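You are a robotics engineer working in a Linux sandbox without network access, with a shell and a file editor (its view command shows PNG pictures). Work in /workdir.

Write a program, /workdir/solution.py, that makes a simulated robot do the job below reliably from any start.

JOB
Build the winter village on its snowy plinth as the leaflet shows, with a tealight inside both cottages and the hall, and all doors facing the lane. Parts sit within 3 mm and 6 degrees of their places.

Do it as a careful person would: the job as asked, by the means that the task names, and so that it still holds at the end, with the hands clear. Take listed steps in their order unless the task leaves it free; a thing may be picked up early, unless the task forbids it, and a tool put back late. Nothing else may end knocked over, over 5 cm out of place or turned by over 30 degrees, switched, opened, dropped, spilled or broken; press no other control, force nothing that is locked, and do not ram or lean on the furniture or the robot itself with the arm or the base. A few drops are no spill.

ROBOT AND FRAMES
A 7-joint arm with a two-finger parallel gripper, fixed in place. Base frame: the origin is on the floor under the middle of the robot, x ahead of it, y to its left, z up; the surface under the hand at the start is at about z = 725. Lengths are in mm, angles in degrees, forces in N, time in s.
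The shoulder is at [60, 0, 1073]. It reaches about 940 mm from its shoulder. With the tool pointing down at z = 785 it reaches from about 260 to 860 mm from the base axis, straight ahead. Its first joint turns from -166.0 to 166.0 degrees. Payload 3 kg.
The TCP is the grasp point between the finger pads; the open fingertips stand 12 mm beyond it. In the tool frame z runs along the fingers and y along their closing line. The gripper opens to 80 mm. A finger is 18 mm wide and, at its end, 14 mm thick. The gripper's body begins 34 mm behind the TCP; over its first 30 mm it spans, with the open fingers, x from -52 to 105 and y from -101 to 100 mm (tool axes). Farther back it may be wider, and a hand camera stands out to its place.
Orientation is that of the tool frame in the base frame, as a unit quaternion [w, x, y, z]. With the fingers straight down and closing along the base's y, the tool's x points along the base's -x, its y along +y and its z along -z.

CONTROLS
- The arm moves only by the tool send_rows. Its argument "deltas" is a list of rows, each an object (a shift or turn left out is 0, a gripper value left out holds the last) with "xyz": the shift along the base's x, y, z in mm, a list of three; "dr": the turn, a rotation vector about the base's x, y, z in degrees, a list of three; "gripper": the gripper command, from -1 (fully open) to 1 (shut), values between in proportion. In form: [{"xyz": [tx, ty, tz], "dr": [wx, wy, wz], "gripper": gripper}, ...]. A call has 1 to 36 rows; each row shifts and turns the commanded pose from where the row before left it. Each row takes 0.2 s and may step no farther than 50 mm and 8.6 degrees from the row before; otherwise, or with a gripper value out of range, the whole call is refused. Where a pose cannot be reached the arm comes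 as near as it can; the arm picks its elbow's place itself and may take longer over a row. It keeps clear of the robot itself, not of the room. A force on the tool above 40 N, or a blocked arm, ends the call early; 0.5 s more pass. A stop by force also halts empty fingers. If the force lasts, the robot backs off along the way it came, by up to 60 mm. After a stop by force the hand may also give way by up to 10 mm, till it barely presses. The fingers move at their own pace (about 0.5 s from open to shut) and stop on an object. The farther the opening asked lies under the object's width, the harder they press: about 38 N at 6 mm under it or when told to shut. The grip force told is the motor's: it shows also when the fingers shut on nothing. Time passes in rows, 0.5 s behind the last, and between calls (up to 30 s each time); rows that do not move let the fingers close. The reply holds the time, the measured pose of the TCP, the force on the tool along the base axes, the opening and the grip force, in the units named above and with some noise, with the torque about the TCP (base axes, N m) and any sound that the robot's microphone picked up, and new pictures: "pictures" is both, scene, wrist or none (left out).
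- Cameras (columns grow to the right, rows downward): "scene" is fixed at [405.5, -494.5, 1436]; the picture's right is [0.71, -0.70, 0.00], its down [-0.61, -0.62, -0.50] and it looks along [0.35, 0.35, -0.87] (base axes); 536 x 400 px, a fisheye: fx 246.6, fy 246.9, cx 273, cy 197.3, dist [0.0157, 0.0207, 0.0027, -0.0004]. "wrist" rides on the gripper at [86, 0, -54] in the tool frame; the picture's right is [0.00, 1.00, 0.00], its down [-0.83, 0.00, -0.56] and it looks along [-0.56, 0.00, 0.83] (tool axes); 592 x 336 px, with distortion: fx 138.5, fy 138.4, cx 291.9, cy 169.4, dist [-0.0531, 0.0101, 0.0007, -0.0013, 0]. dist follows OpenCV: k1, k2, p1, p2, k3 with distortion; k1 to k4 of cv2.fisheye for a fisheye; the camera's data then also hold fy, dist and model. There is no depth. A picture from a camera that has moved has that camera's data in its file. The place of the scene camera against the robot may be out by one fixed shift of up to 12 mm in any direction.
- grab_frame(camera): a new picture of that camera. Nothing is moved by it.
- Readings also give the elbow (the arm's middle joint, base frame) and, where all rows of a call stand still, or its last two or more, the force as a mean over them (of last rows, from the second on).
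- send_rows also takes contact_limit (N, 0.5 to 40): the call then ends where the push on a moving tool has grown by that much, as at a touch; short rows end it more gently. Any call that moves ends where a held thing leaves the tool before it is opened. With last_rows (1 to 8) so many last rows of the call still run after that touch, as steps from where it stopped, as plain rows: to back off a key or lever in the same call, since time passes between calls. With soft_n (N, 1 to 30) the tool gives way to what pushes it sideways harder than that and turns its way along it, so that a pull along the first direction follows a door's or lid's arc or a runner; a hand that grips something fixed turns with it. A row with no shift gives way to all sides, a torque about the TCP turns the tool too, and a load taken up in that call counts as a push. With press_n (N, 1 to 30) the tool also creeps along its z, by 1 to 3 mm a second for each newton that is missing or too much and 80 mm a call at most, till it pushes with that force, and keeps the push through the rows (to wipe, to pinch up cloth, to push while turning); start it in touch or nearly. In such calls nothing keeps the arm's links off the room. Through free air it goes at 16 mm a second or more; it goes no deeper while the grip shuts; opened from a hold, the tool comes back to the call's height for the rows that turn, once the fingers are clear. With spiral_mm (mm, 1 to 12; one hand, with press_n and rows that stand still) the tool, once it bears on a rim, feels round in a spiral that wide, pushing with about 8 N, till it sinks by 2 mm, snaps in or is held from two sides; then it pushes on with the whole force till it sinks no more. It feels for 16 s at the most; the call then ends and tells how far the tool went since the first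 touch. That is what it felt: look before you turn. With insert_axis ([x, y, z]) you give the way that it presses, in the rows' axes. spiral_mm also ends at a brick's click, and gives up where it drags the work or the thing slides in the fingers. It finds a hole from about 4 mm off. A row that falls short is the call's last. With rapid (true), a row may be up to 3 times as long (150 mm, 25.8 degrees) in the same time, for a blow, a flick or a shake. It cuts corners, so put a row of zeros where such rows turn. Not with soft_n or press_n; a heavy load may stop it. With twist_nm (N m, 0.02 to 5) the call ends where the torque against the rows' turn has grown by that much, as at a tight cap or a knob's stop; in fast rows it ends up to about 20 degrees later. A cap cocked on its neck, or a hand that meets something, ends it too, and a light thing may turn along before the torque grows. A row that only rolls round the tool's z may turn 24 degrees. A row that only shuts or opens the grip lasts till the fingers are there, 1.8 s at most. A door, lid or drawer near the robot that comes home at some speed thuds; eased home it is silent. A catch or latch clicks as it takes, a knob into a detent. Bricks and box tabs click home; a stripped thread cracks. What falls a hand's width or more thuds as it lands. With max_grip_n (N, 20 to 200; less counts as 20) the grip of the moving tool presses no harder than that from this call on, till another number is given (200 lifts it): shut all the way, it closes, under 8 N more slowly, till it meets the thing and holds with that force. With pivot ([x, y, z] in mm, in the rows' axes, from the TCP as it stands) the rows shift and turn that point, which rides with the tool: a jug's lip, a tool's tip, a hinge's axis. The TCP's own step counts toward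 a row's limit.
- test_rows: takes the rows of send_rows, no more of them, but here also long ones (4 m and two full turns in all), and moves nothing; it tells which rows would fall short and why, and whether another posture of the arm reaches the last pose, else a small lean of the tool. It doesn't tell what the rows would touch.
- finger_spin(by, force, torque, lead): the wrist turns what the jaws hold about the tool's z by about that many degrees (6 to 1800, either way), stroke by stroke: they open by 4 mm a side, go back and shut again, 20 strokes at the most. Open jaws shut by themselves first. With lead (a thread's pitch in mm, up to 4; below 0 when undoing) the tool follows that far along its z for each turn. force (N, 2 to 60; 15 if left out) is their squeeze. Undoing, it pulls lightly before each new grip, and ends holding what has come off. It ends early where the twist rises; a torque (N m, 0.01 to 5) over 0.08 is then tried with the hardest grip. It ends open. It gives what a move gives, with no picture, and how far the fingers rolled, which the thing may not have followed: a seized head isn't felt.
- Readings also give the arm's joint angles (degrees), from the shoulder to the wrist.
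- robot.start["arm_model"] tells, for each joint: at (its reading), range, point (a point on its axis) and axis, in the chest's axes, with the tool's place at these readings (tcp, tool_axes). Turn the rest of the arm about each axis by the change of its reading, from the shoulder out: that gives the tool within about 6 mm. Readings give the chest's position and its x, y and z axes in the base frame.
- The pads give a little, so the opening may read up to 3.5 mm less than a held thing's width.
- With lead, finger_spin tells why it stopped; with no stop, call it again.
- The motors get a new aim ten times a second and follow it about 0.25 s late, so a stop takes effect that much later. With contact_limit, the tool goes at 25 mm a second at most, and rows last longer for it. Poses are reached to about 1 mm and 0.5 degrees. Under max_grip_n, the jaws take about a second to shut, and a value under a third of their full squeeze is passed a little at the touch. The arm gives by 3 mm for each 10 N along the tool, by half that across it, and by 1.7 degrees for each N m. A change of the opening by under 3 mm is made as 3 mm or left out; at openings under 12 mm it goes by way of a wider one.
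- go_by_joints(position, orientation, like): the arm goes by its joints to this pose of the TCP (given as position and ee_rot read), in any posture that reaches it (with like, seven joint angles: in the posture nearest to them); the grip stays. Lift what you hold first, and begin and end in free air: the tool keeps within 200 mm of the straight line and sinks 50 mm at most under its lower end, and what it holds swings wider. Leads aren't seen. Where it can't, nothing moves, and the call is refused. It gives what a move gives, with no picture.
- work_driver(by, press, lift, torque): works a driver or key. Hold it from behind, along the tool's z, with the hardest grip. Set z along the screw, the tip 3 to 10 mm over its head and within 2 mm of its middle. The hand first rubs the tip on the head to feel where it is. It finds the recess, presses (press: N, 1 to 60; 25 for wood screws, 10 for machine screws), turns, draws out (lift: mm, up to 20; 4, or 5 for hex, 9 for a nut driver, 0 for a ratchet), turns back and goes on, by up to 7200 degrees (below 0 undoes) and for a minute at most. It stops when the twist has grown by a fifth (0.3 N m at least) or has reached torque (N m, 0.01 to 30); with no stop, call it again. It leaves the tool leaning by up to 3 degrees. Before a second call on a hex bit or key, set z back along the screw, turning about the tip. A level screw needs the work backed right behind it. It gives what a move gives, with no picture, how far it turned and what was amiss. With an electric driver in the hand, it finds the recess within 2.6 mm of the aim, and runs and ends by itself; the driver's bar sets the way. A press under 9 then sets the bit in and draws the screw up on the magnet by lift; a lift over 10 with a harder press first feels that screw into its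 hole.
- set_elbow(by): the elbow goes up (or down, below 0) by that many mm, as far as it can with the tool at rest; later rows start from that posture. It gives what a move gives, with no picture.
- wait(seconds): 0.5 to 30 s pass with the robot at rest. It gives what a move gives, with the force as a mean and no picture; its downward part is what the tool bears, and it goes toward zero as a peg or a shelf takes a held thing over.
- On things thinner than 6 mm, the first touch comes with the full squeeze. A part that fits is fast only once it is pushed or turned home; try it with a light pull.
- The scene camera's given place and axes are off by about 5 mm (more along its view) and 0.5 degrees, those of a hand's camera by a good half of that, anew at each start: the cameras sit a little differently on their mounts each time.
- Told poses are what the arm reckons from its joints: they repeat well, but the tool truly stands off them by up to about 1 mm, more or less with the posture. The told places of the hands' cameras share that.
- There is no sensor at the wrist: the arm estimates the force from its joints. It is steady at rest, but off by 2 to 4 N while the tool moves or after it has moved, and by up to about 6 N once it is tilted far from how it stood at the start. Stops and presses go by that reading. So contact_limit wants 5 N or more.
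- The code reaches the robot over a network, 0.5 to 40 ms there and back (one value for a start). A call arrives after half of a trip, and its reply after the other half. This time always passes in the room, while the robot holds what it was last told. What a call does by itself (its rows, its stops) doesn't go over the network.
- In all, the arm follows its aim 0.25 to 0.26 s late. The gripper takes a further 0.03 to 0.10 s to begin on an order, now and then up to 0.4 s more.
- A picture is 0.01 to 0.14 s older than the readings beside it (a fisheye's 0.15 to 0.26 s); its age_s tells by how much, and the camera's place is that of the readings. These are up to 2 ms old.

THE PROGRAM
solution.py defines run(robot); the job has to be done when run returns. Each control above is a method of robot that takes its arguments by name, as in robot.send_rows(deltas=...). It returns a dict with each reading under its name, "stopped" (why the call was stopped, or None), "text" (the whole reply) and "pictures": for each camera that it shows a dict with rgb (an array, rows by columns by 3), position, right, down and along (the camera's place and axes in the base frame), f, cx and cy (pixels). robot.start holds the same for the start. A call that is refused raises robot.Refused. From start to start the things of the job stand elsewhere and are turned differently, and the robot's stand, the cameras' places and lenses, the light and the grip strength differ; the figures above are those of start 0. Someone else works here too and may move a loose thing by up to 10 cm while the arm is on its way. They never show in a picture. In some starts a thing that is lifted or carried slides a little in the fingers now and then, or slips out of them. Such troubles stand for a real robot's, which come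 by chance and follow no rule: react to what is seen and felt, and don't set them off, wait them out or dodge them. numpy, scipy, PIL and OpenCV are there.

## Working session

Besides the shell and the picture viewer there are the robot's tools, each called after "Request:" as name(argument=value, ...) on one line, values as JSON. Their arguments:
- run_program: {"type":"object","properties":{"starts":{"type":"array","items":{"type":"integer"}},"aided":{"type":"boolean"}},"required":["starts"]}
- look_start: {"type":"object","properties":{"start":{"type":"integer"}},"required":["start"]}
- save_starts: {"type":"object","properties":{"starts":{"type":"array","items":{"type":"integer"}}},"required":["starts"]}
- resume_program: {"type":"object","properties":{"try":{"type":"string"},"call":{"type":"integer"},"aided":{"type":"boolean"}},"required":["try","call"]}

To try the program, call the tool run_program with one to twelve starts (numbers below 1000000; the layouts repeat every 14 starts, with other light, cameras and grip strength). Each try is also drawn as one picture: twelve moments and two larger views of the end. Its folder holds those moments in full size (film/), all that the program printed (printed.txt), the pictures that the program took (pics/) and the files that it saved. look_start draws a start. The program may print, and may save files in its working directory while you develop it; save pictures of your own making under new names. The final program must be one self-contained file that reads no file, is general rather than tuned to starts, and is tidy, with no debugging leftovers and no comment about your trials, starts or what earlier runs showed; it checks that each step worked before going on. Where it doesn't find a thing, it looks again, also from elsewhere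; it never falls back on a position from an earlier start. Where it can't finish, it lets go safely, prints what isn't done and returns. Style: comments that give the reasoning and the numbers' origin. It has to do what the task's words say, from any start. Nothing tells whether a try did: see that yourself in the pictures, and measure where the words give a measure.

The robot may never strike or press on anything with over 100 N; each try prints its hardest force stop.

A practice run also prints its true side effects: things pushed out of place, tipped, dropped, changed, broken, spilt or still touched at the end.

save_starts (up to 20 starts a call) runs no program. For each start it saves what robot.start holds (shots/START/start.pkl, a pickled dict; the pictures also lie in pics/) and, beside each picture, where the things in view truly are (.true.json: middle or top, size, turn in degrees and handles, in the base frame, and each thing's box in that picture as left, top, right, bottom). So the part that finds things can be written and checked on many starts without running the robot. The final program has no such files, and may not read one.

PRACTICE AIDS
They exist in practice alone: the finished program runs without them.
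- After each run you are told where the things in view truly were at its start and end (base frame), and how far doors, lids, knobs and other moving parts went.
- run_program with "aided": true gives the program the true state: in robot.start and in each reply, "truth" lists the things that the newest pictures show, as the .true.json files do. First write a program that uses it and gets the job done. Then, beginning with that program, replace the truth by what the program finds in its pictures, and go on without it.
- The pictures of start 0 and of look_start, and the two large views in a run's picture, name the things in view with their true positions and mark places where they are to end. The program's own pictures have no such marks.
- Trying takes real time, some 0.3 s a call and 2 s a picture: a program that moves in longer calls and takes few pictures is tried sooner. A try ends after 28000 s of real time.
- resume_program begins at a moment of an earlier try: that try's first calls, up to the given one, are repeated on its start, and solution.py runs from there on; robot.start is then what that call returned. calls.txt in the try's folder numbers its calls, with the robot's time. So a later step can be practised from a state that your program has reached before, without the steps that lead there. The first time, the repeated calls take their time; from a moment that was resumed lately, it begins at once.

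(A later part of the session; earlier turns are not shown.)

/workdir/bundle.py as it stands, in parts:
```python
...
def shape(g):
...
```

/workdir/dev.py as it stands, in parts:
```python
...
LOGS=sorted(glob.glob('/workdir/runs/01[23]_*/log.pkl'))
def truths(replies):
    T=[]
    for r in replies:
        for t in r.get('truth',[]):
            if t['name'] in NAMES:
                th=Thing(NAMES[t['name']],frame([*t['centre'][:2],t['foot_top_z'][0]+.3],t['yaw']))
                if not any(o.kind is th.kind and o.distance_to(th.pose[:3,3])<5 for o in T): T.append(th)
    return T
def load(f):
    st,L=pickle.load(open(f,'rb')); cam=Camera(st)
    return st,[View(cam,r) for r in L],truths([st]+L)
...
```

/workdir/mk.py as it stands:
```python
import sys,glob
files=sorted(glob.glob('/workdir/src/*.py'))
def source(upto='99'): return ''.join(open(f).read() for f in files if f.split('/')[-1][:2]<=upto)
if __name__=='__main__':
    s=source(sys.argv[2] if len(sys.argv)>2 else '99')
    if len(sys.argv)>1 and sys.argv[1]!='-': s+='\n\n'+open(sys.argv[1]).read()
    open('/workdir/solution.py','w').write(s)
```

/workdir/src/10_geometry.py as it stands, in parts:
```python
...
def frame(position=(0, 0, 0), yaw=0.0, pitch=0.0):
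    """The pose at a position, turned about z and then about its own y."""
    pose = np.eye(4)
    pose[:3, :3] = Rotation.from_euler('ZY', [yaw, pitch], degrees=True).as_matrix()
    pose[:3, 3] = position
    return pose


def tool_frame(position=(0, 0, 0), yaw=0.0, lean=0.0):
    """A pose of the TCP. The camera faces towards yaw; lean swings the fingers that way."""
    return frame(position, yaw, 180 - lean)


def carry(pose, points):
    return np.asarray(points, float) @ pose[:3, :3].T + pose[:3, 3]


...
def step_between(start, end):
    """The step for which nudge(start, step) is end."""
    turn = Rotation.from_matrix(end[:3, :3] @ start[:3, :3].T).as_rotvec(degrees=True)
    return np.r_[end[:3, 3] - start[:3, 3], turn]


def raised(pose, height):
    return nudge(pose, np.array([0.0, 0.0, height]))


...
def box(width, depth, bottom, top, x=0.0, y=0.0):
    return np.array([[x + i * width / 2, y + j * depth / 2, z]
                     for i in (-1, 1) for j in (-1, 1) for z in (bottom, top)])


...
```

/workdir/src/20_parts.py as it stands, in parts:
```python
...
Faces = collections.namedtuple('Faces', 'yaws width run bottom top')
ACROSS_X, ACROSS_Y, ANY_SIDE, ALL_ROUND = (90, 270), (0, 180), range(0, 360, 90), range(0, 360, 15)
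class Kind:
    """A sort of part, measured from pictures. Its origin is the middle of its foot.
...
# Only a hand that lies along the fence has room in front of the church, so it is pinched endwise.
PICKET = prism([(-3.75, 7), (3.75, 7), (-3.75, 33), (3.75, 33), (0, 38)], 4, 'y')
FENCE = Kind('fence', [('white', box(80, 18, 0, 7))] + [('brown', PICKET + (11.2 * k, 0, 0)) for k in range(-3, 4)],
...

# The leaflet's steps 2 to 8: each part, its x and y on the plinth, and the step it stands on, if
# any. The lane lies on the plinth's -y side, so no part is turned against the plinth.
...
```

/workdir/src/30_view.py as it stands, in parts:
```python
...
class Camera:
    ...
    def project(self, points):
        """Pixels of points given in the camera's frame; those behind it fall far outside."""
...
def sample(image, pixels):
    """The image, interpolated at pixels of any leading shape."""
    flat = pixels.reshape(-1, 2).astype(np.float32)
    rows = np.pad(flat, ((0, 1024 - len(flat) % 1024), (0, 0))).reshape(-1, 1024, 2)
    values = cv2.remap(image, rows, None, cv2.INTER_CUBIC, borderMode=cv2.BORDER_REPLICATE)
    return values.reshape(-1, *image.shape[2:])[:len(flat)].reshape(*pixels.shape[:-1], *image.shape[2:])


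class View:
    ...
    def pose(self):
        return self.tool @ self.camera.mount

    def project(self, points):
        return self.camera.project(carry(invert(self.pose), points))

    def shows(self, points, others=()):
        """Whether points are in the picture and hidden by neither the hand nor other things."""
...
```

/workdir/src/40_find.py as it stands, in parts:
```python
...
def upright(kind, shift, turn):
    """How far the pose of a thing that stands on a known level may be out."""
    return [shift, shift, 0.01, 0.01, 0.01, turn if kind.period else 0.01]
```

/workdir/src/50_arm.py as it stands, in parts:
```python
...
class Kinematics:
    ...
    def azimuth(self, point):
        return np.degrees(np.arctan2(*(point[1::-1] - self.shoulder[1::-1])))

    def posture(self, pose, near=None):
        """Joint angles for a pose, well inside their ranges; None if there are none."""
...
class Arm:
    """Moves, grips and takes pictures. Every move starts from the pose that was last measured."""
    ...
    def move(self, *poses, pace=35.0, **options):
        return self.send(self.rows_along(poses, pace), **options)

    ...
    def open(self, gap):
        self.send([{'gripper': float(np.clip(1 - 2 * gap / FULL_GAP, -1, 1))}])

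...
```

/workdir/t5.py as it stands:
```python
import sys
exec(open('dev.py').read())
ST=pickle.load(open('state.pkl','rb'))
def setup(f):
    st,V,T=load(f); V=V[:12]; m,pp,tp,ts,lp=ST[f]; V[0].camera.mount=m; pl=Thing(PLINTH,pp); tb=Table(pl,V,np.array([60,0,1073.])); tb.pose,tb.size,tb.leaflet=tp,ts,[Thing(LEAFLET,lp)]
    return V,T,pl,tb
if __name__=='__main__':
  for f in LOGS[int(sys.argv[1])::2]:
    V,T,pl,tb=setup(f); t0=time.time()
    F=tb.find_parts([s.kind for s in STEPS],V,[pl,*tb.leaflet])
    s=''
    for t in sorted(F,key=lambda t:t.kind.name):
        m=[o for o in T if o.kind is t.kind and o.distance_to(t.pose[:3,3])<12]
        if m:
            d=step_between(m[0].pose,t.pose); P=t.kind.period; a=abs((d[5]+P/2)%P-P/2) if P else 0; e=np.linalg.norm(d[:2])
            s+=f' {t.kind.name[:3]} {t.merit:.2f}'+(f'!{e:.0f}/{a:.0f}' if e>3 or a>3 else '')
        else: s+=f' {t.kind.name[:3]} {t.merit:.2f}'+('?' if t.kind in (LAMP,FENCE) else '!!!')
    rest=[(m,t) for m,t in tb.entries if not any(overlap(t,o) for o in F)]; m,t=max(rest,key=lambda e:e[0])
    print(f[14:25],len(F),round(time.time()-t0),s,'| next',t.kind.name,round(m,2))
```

View /workdir/v/a.png

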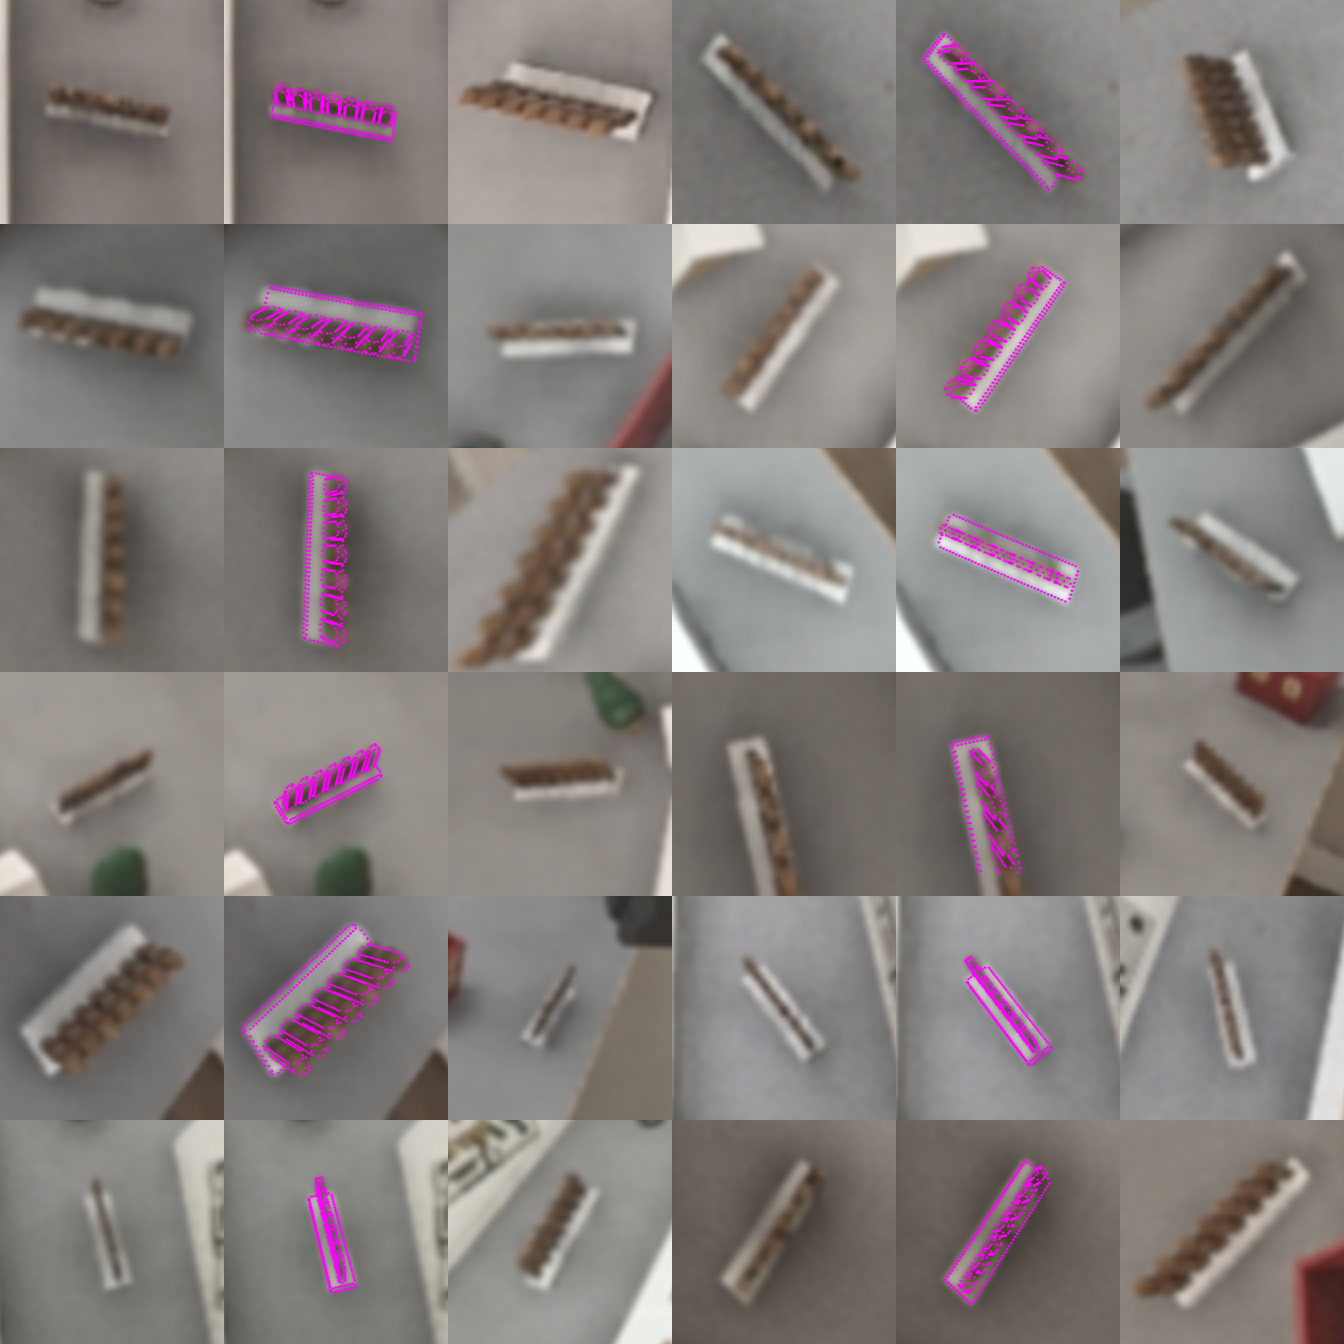

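```bash
cd /workdir && python - <<'E'
p='src/20_parts.py'; s=open(p).read()
a=s.index("PICKET = "); b=s.index("# The leaflet's steps")
s=s[:a]+"""FENCE = Kind('fence', [('white', box(80, 18, 0, 7)), ('brown', box(75, 4, 7, 35.5))],
             period=180, faces=[Faces(ACROSS_X, 75, 2, 10, 33)])

"""+s[b:]
open(p,'w').write(s)
E
cat > x_elbow.py <<'E'
np.set_printoptions(suppress=True,precision=1,linewidth=200)
def run(robot):
    a=Arm(robot)
    def pol(az,r,z,rel,lean=0): return tool_frame(carry(frame([60,0,0],az),[r,0,z]),az+rel,lean)
    a.move(raised(a.pose,1060-a.pose[2,3]))
    cur=np.array([a.kinematics.azimuth(a.pose[:3,3]),540,1060,-78,0])
    for tgt in [(0,500,1050,-90,0),(70,450,1050,180,0),(-30,600,1050,-100,0),(60,450,1050,90,30),(-30,450,1050,190,-30),(40,500,1050,0,0)]:
        tgt=np.array(tgt,float)
        ok=a.move(*[pol(*(cur+(tgt-cur)*t)) for t in np.linspace(0,1,25)[1:]]); cur=tgt
        q=a.kinematics.posture(pol(*tgt))
        print(tgt,ok,'\n  rows ',a.joints,a.reply['elbow'],step_between(pol(*tgt),a.pose),'\n  mine ',q)
        if not ok: print(a.reply['text'][:400])
        t=a.reply['t']; a.reply=robot.set_elbow(by=100)
        print('  elbow',a.joints,a.reply['elbow'],step_between(pol(*tgt),a.pose),round(a.reply['t']-t,1))
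    print(a.reply['text'])
    r=robot.test_rows(deltas=[{'xyz':[0,0,-100]},{'xyz':[600,0,0]}]); print(r)
E
python mk.py x_elbow.py; cat > t8.py <<'E'
exec(open('dev.py').read())
for f in LOGS:
    st,L=pickle.load(open(f,'rb')); T=truths([st]+L)
    print(f[14:25],[round(t.pose[2,3],1) for t in T[:3]],st['position'],st['chest position'])
E
python t8.py
```

```text
012_start14 [np.float64(725.3), np.float64(725.3), np.float64(725.3)] [314.0, 454.2, 1036.6] [-0.0, -0.1, 1073.0]
012_start15 [np.float64(725.3), np.float64(725.3), np.float64(725.3)] [525.4, 7.7, 1020.2] [-0.0, 0.0, 1073.1]
012_start16 [np.float64(725.3), np.float64(725.3), np.float64(725.3)] [449.2, 143.2, 1007.5] [0.0, 0.1, 1072.9]
012_start17 [np.float64(725.3), np.float64(725.3), np.float64(725.3)] [294.6, -341.1, 976.5] [0.1, -0.0, 1073.0]
012_start18 [np.float64(725.3), np.float64(725.3), np.float64(725.3)] [387.3, -291.7, 1029.8] [0.1, 0.1, 1073.0]
012_start19 [np.float64(725.3), np.float64(725.3), np.float64(725.3)] [289.2, 426.5, 995.3] [-0.2, -0.1, 1072.9]
012_start20 [np.float64(725.3), np.float64(725.3), np.float64(725.3)] [179.5, 403.3, 978.8] [0.2, -0.1, 1073.1]
012_start21 [np.float64(725.3), np.float64(725.3), np.float64(725.3)] [483.6, -0.0, 1003.3] [0.1, 0.0, 1073.2]
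012_start22 [np.float64(725.3), np.float64(725.3), np.float64(725.3)] [395.6, 280.7, 1001.1] [-0.1, 0.0, 1073.1]
012_start23 [np.float64(725.3), np.float64(725.3), np.float64(725.3)] [456.1, -164.9, 1054.5] [0.1, 0.1, 1073.0]
012_start24 [np.float64(725.3), np.float64(725.3), np.float64(725.3)] [367.0, 371.2, 1017.4] [0.0, -0.0, 1073.1]
012_start25 [np.float64(725.3), np.float64(725.3), np.float64(725.3)] [154.0, 398.6, 1021.7] [0.1, 0.1, 1073.0]
013_start26 [np.float64(725.3), np.float64(725.3), np.float64(725.3)] [511.8, 227.1, 975.8] [-0.2, 0.1, 1072.9]
013_start27 [np.float64(725.3), np.float64(725.3), np.float64(725.3)] [163.9, 432.4, 1036.4] [0.0, 0.0, 1072.9]
```

Request:
run_program(starts=[0])

```text
start 0: the program ran to its end; ended at 66 s after 17 calls; force stops 0; side effects: none; picture: runs/014_start0/film.png
truly, at the start (base frame, mm): snowy plinth middle [424.0, 363.0, 736.0], turned -46.0 degrees; battery tealight middle [512.0, 522.0, 743.0], turned 78.0 degrees; red cottage middle [731.0, 60.0, 756.0], turned -147.0 degrees; short snowy roof middle [864.0, 290.0, 754.0], turned -41.0 degrees; battery tealight middle [438.0, 546.0, 743.0], turned 130.0 degrees; cream church hall middle [171.0, 390.0, 756.0], turned 136.0 degrees; long snowy roof middle [219.0, 645.0, 755.0], turned -60.0 degrees; battery tealight middle [758.0, 297.0, 743.0], turned 134.0 degrees; blue cottage middle [327.0, 681.0, 756.0], turned 59.0 degrees; short snowy roof middle [608.0, 21.0, 754.0], turned 131.0 degrees; cream church tower middle [-12.0, 661.0, 769.0], turned -57.0 degrees; brown belfry middle [181.0, 533.0, 744.0], turned 1.0 degrees; teal spire middle [43.0, 601.0, 756.0], turned -3.0 degrees; green wooden fir middle [641.0, 175.0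, 762.0], turned 132.0 degrees; green wooden fir middle [701.0, -56.0, 762.0], turned 30.0 degrees; green wooden fir middle [873.0, 72.0, 762.0], turned -102.0 degrees
truly, at the end (base frame, mm): snowy plinth middle [424.0, 363.0, 736.0], turned -46.0 degrees; battery tealight middle [512.0, 522.0, 743.0], turned 78.0 degrees; red cottage middle [731.0, 60.0, 756.0], turned -147.0 degrees; short snowy roof middle [864.0, 290.0, 754.0], turned -41.0 degrees; battery tealight middle [438.0, 546.0, 743.0], turned 130.0 degrees; cream church hall middle [171.0, 390.0, 756.0], turned 136.0 degrees; long snowy roof middle [219.0, 645.0, 755.0], turned -60.0 degrees; battery tealight middle [758.0, 297.0, 743.0], turned 134.0 degrees; blue cottage middle [327.0, 681.0, 756.0], turned 59.0 degrees; short snowy roof middle [608.0, 21.0, 754.0], turned 131.0 degrees; cream church tower middle [-12.0, 661.0, 769.0], turned -57.0 degrees; brown belfry middle [181.0, 533.0, 744.0], turned 1.0 degrees; teal spire middle [43.0, 601.0, 756.0], turned -3.0 degrees; green wooden fir middle [641.0, 175.0, 762.0], turned 132.0 degrees; green wooden fir middle [701.0, -56.0, 762.0], turned 30.0 degrees; green wooden fir middle [873.0, 72.0, 762.0], turned -102.0 degrees
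95.0] [ 0.2 -0.4  0.4  0.2  0.  -0. ] 
  mine  [ -0.   -6.7  -0.  129.7  -0.   57.1  90. ]
  elbow [ 36.9  -8.3 -35.9 129.5  -5.7  57.3  94.3] [105.0, -26.2, 1395.2] [ 0.2  0.1  0.3  0.2  0.  -0. ] 0.8
[  70.  450. 1050.  180.    0.] True 
  rows  [ 102.   -17.8  -30.6  138.5  -10.9   57.6 -171.5] [107.0, -20.0, 1396.1] [-0.   0.1  0.2 -0.2 -0.1  0. ] 
  mine  [  70.   -15.3   -0.   138.7   -0.    56.6 -180. ]
  elbow [ 102.   -17.8  -30.6  138.5  -10.8   57.6 -171.4] [107.0, -20.0, 1396.1] [-0.   0.1  0.2 -0.2 -0.1 -0.1] 0.8
[ -30.  600. 1050. -100.    0.] True 
  rows  [ 33.1  26.7 -71.8 107.3  27.9  66.9  81.6] [241.1, 23.9, 1343.8] [-0.2 -0.8 -0.4  0.4  0.2 -0.3] 
  mine  [-30.    9.9  -0.  108.9  -0.   61.1 100. ]
  elbow [ -7.3  11.1 -24.2 108.6   5.3  61.7  96.4] [189.1, -51.1, 1369.1] [-0.1 -0.6 -0.2  0.3  0.1 -0.1] 1.8
[  60.  450. 1050.   90.   30.] True 
  rows  [  56.6  -12.2   -6.8  136.7   31.3   64.7 -115.6] [75.2, 6.1, 1398.9] [-0.4 -0.3  0.3 -0.2 -0.1 -0.3] 
  mine  [  47.7  -12.     1.7  136.5   33.1   65.6 -117.3]
  elbow [  56.6  -12.2   -6.8  136.7   31.3   64.8 -115.5] [76.0, 5.8, 1398.9] [-0.1 -0.4  0.3 -0.2  0.1 -0.4] 0.9
[ -30.  450. 1050.  190.  -30.] True 
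  rows  [  11.5  -34.7  -48.3  156.7  -44.2   23.7 -160.9] [-60.2, -86.8, 1363.9] [-0.   0.2 -0.6 -0.1  0.1  0.3] 
  mine  None
  elbow [ -13.7  -26.8  -19.   159.4   -7.1   17.  -187. ] [-17.0, -9.0, 1390.1] [ 0.1 -0.  -0.2 -0.1  0.3  0.1] 1.5
[  40.  500. 1050.    0.    0.] True 
  rows  [-18.9 -12.6  56.8 129.5  12.2  58.   -9.3] [59.0, 72.9, 1391.0] [-0.   0.1 -0.3 -0.1 -0.1  0.1] 
  mine  [ 40.   -6.7  -0.  129.7   0.   57.1   0. ]
  elbow [ 14.5  -7.5  25.  129.7   3.6  57.   -3. ] [83.1, 42.0, 1396.0] [-0.1  0.2 -0.3 -0.1 -0.1  0.3] 1.5
t: 65.7
position: [442.9, 321.6, 1049.7]
ee_rot: [0.001, -0.345, 0.939, -0.001]
wrist_force: [-0.3, 0.7, -0.1]
wrist_torque: [-0.3, -0.04, 0.07]
finger_gap: 80.0
finger_force: 0.1
joint angles: [14.5, -7.5, 25.0, 129.7, 3.6, 57.0, -3.0]
elbow: [83.1, 42.0, 1396.0]
out of reach, approached as far as the arm can: row 1
chest position: [-0.0, -0.1, 1073.1]
chest axes: [[1.0, 0.0, 0.0], [0.0, 1.0, 0.0], [0.0, 0.0, 1.0]]
{'stopped': None, 'text': 'would fall short: row 2 (row 2: the arm is stretched; short by 248.0 mm and 0.0 degrees; no clear posture reaches the last pose from here)', 'would fall short': 'row 2 (row 2: the arm is stretched; short by 248.0 mm and 0.0 degrees; no clear posture reaches the last pose from here)', 'pictures': {}}
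```

```bash
cd /workdir && cat > t9.py <<'E'
exec(open('t5.py').read().split("if __name__")[0])
R=collections.defaultdict(list)
for f in LOGS:
    V,T,pl,tb=setup(f)
    for t in T:
        if not t.kind.front: continue
        fit(t,V,upright(t.kind,1,1),T)
        marks,plain=t.kind.front; y=t.shape.corners[:,1].min()
        for turn in range(0,360,t.kind.period):
            pose=t.pose@frame(yaw=turn); spots=carry(pose,[(x,y,z) for x,z in marks+plain])
            for v in V:
                s=v.pose[:3,3]-spots.mean(0); cl=138*(-pose[:3,1]@s)/(s@s)
                if cl>0.1 and v.shows(spots,[o for o in T if o is not t]+tb.leaflet).all():
                    g=np.log(sample(v.light,v.project(spots))[:,1].clip(0)+0.005)
                    R[t.kind.name,turn==0].append((cl,np.median(g[:len(marks)])-np.median(g[len(marks):])))
for k in sorted(R):
    a=np.array(R[k]); s=''
    for lo,hi in ((.1,.15),(.15,.2),(.2,.25),(.25,.3),(.3,1)):
        b=a[(a[:,0]>=lo)&(a[:,0]<hi),1]
        s+=f' | {lo}: n{len(b)} '+(f'{b.min():.2f}..{b.max():.2f}' if len(b) else '')
    print(k,s)
E
python t9.py
```

```text
('blue cottage', False)  | 0.1: n8 -0.83..-0.22 | 0.15: n6 -0.49..-0.08 | 0.2: n3 -0.61..-0.38 | 0.25: n0  | 0.3: n0 
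('blue cottage', True)  | 0.1: n6 -0.07..0.65 | 0.15: n10 -0.03..0.96 | 0.2: n0  | 0.25: n0  | 0.3: n0 
('hall', False)  | 0.1: n13 -0.10..0.03 | 0.15: n9 -0.12..-0.01 | 0.2: n0  | 0.25: n0  | 0.3: n0 
('hall', True)  | 0.1: n16 -2.29..-1.60 | 0.15: n8 -2.28..-1.75 | 0.2: n0  | 0.25: n0  | 0.3: n0 
('red cottage', False)  | 0.1: n8 -0.78..-0.06 | 0.15: n5 -0.82..-0.03 | 0.2: n0  | 0.25: n0  | 0.3: n0 
('red cottage', True)  | 0.1: n10 0.75..1.76 | 0.15: n8 1.12..1.89 | 0.2: n0  | 0.25: n0  | 0.3: n0 
('tower', False)  | 0.1: n27 -0.15..0.06 | 0.15: n16 -0.43..0.19 | 0.2: n0  | 0.25: n0  | 0.3: n0 
('tower', True)  | 0.1: n5 -2.01..-1.53 | 0.15: n10 -2.35..-1.89 | 0.2: n0  | 0.25: n0  | 0.3: n0 
```

```bash
cd /workdir && sed -i "s/g=np.log(sample(v.light,v.project(spots))\[:,1\].clip(0)+0.005)/g=np.log(sample(v.light,v.project(spots)).clip(0)+0.005)@{'red cottage':(-1,1,0),'blue cottage':(1,0,-1)}.get(t.kind.name,(0,-.5,0))/; s/cl>0.1 and/cl>0.05 and/; s/((.1,.15),(.15,.2),(.2,.25),(.25,.3),(.3,1))/((.05,.08),(.08,.12),(.12,.16),(.16,1))/" t9.py && python t9.py
```

```text
('blue cottage', False)  | 0.05: n7 -0.16..0.10 | 0.08: n4 0.01..0.04 | 0.12: n7 -0.07..0.10 | 0.16: n7 -0.23..-0.00
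('blue cottage', True)  | 0.05: n6 0.28..1.06 | 0.08: n7 0.47..0.94 | 0.12: n4 0.68..1.09 | 0.16: n10 0.87..1.86
('hall', False)  | 0.05: n9 0.00..0.05 | 0.08: n9 -0.00..0.05 | 0.12: n10 -0.01..0.06 | 0.16: n7 0.01..0.06
('hall', True)  | 0.05: n8 0.40..0.87 | 0.08: n11 0.62..1.14 | 0.12: n9 0.95..1.12 | 0.16: n7 0.88..1.14
('red cottage', False)  | 0.05: n2 0.00..0.23 | 0.08: n8 -0.14..0.12 | 0.12: n5 -0.36..-0.01 | 0.16: n5 -0.38..0.03
('red cottage', True)  | 0.05: n10 0.17..0.47 | 0.08: n5 0.11..0.79 | 0.12: n8 0.22..0.71 | 0.16: n8 0.36..1.01
('tower', False)  | 0.05: n15 -0.07..0.07 | 0.08: n17 -0.05..0.07 | 0.12: n18 -0.03..0.04 | 0.16: n13 -0.09..0.21
('tower', True)  | 0.05: n4 0.51..0.84 | 0.08: n1 0.76..0.76 | 0.12: n6 0.78..1.01 | 0.16: n8 0.99..1.18
```

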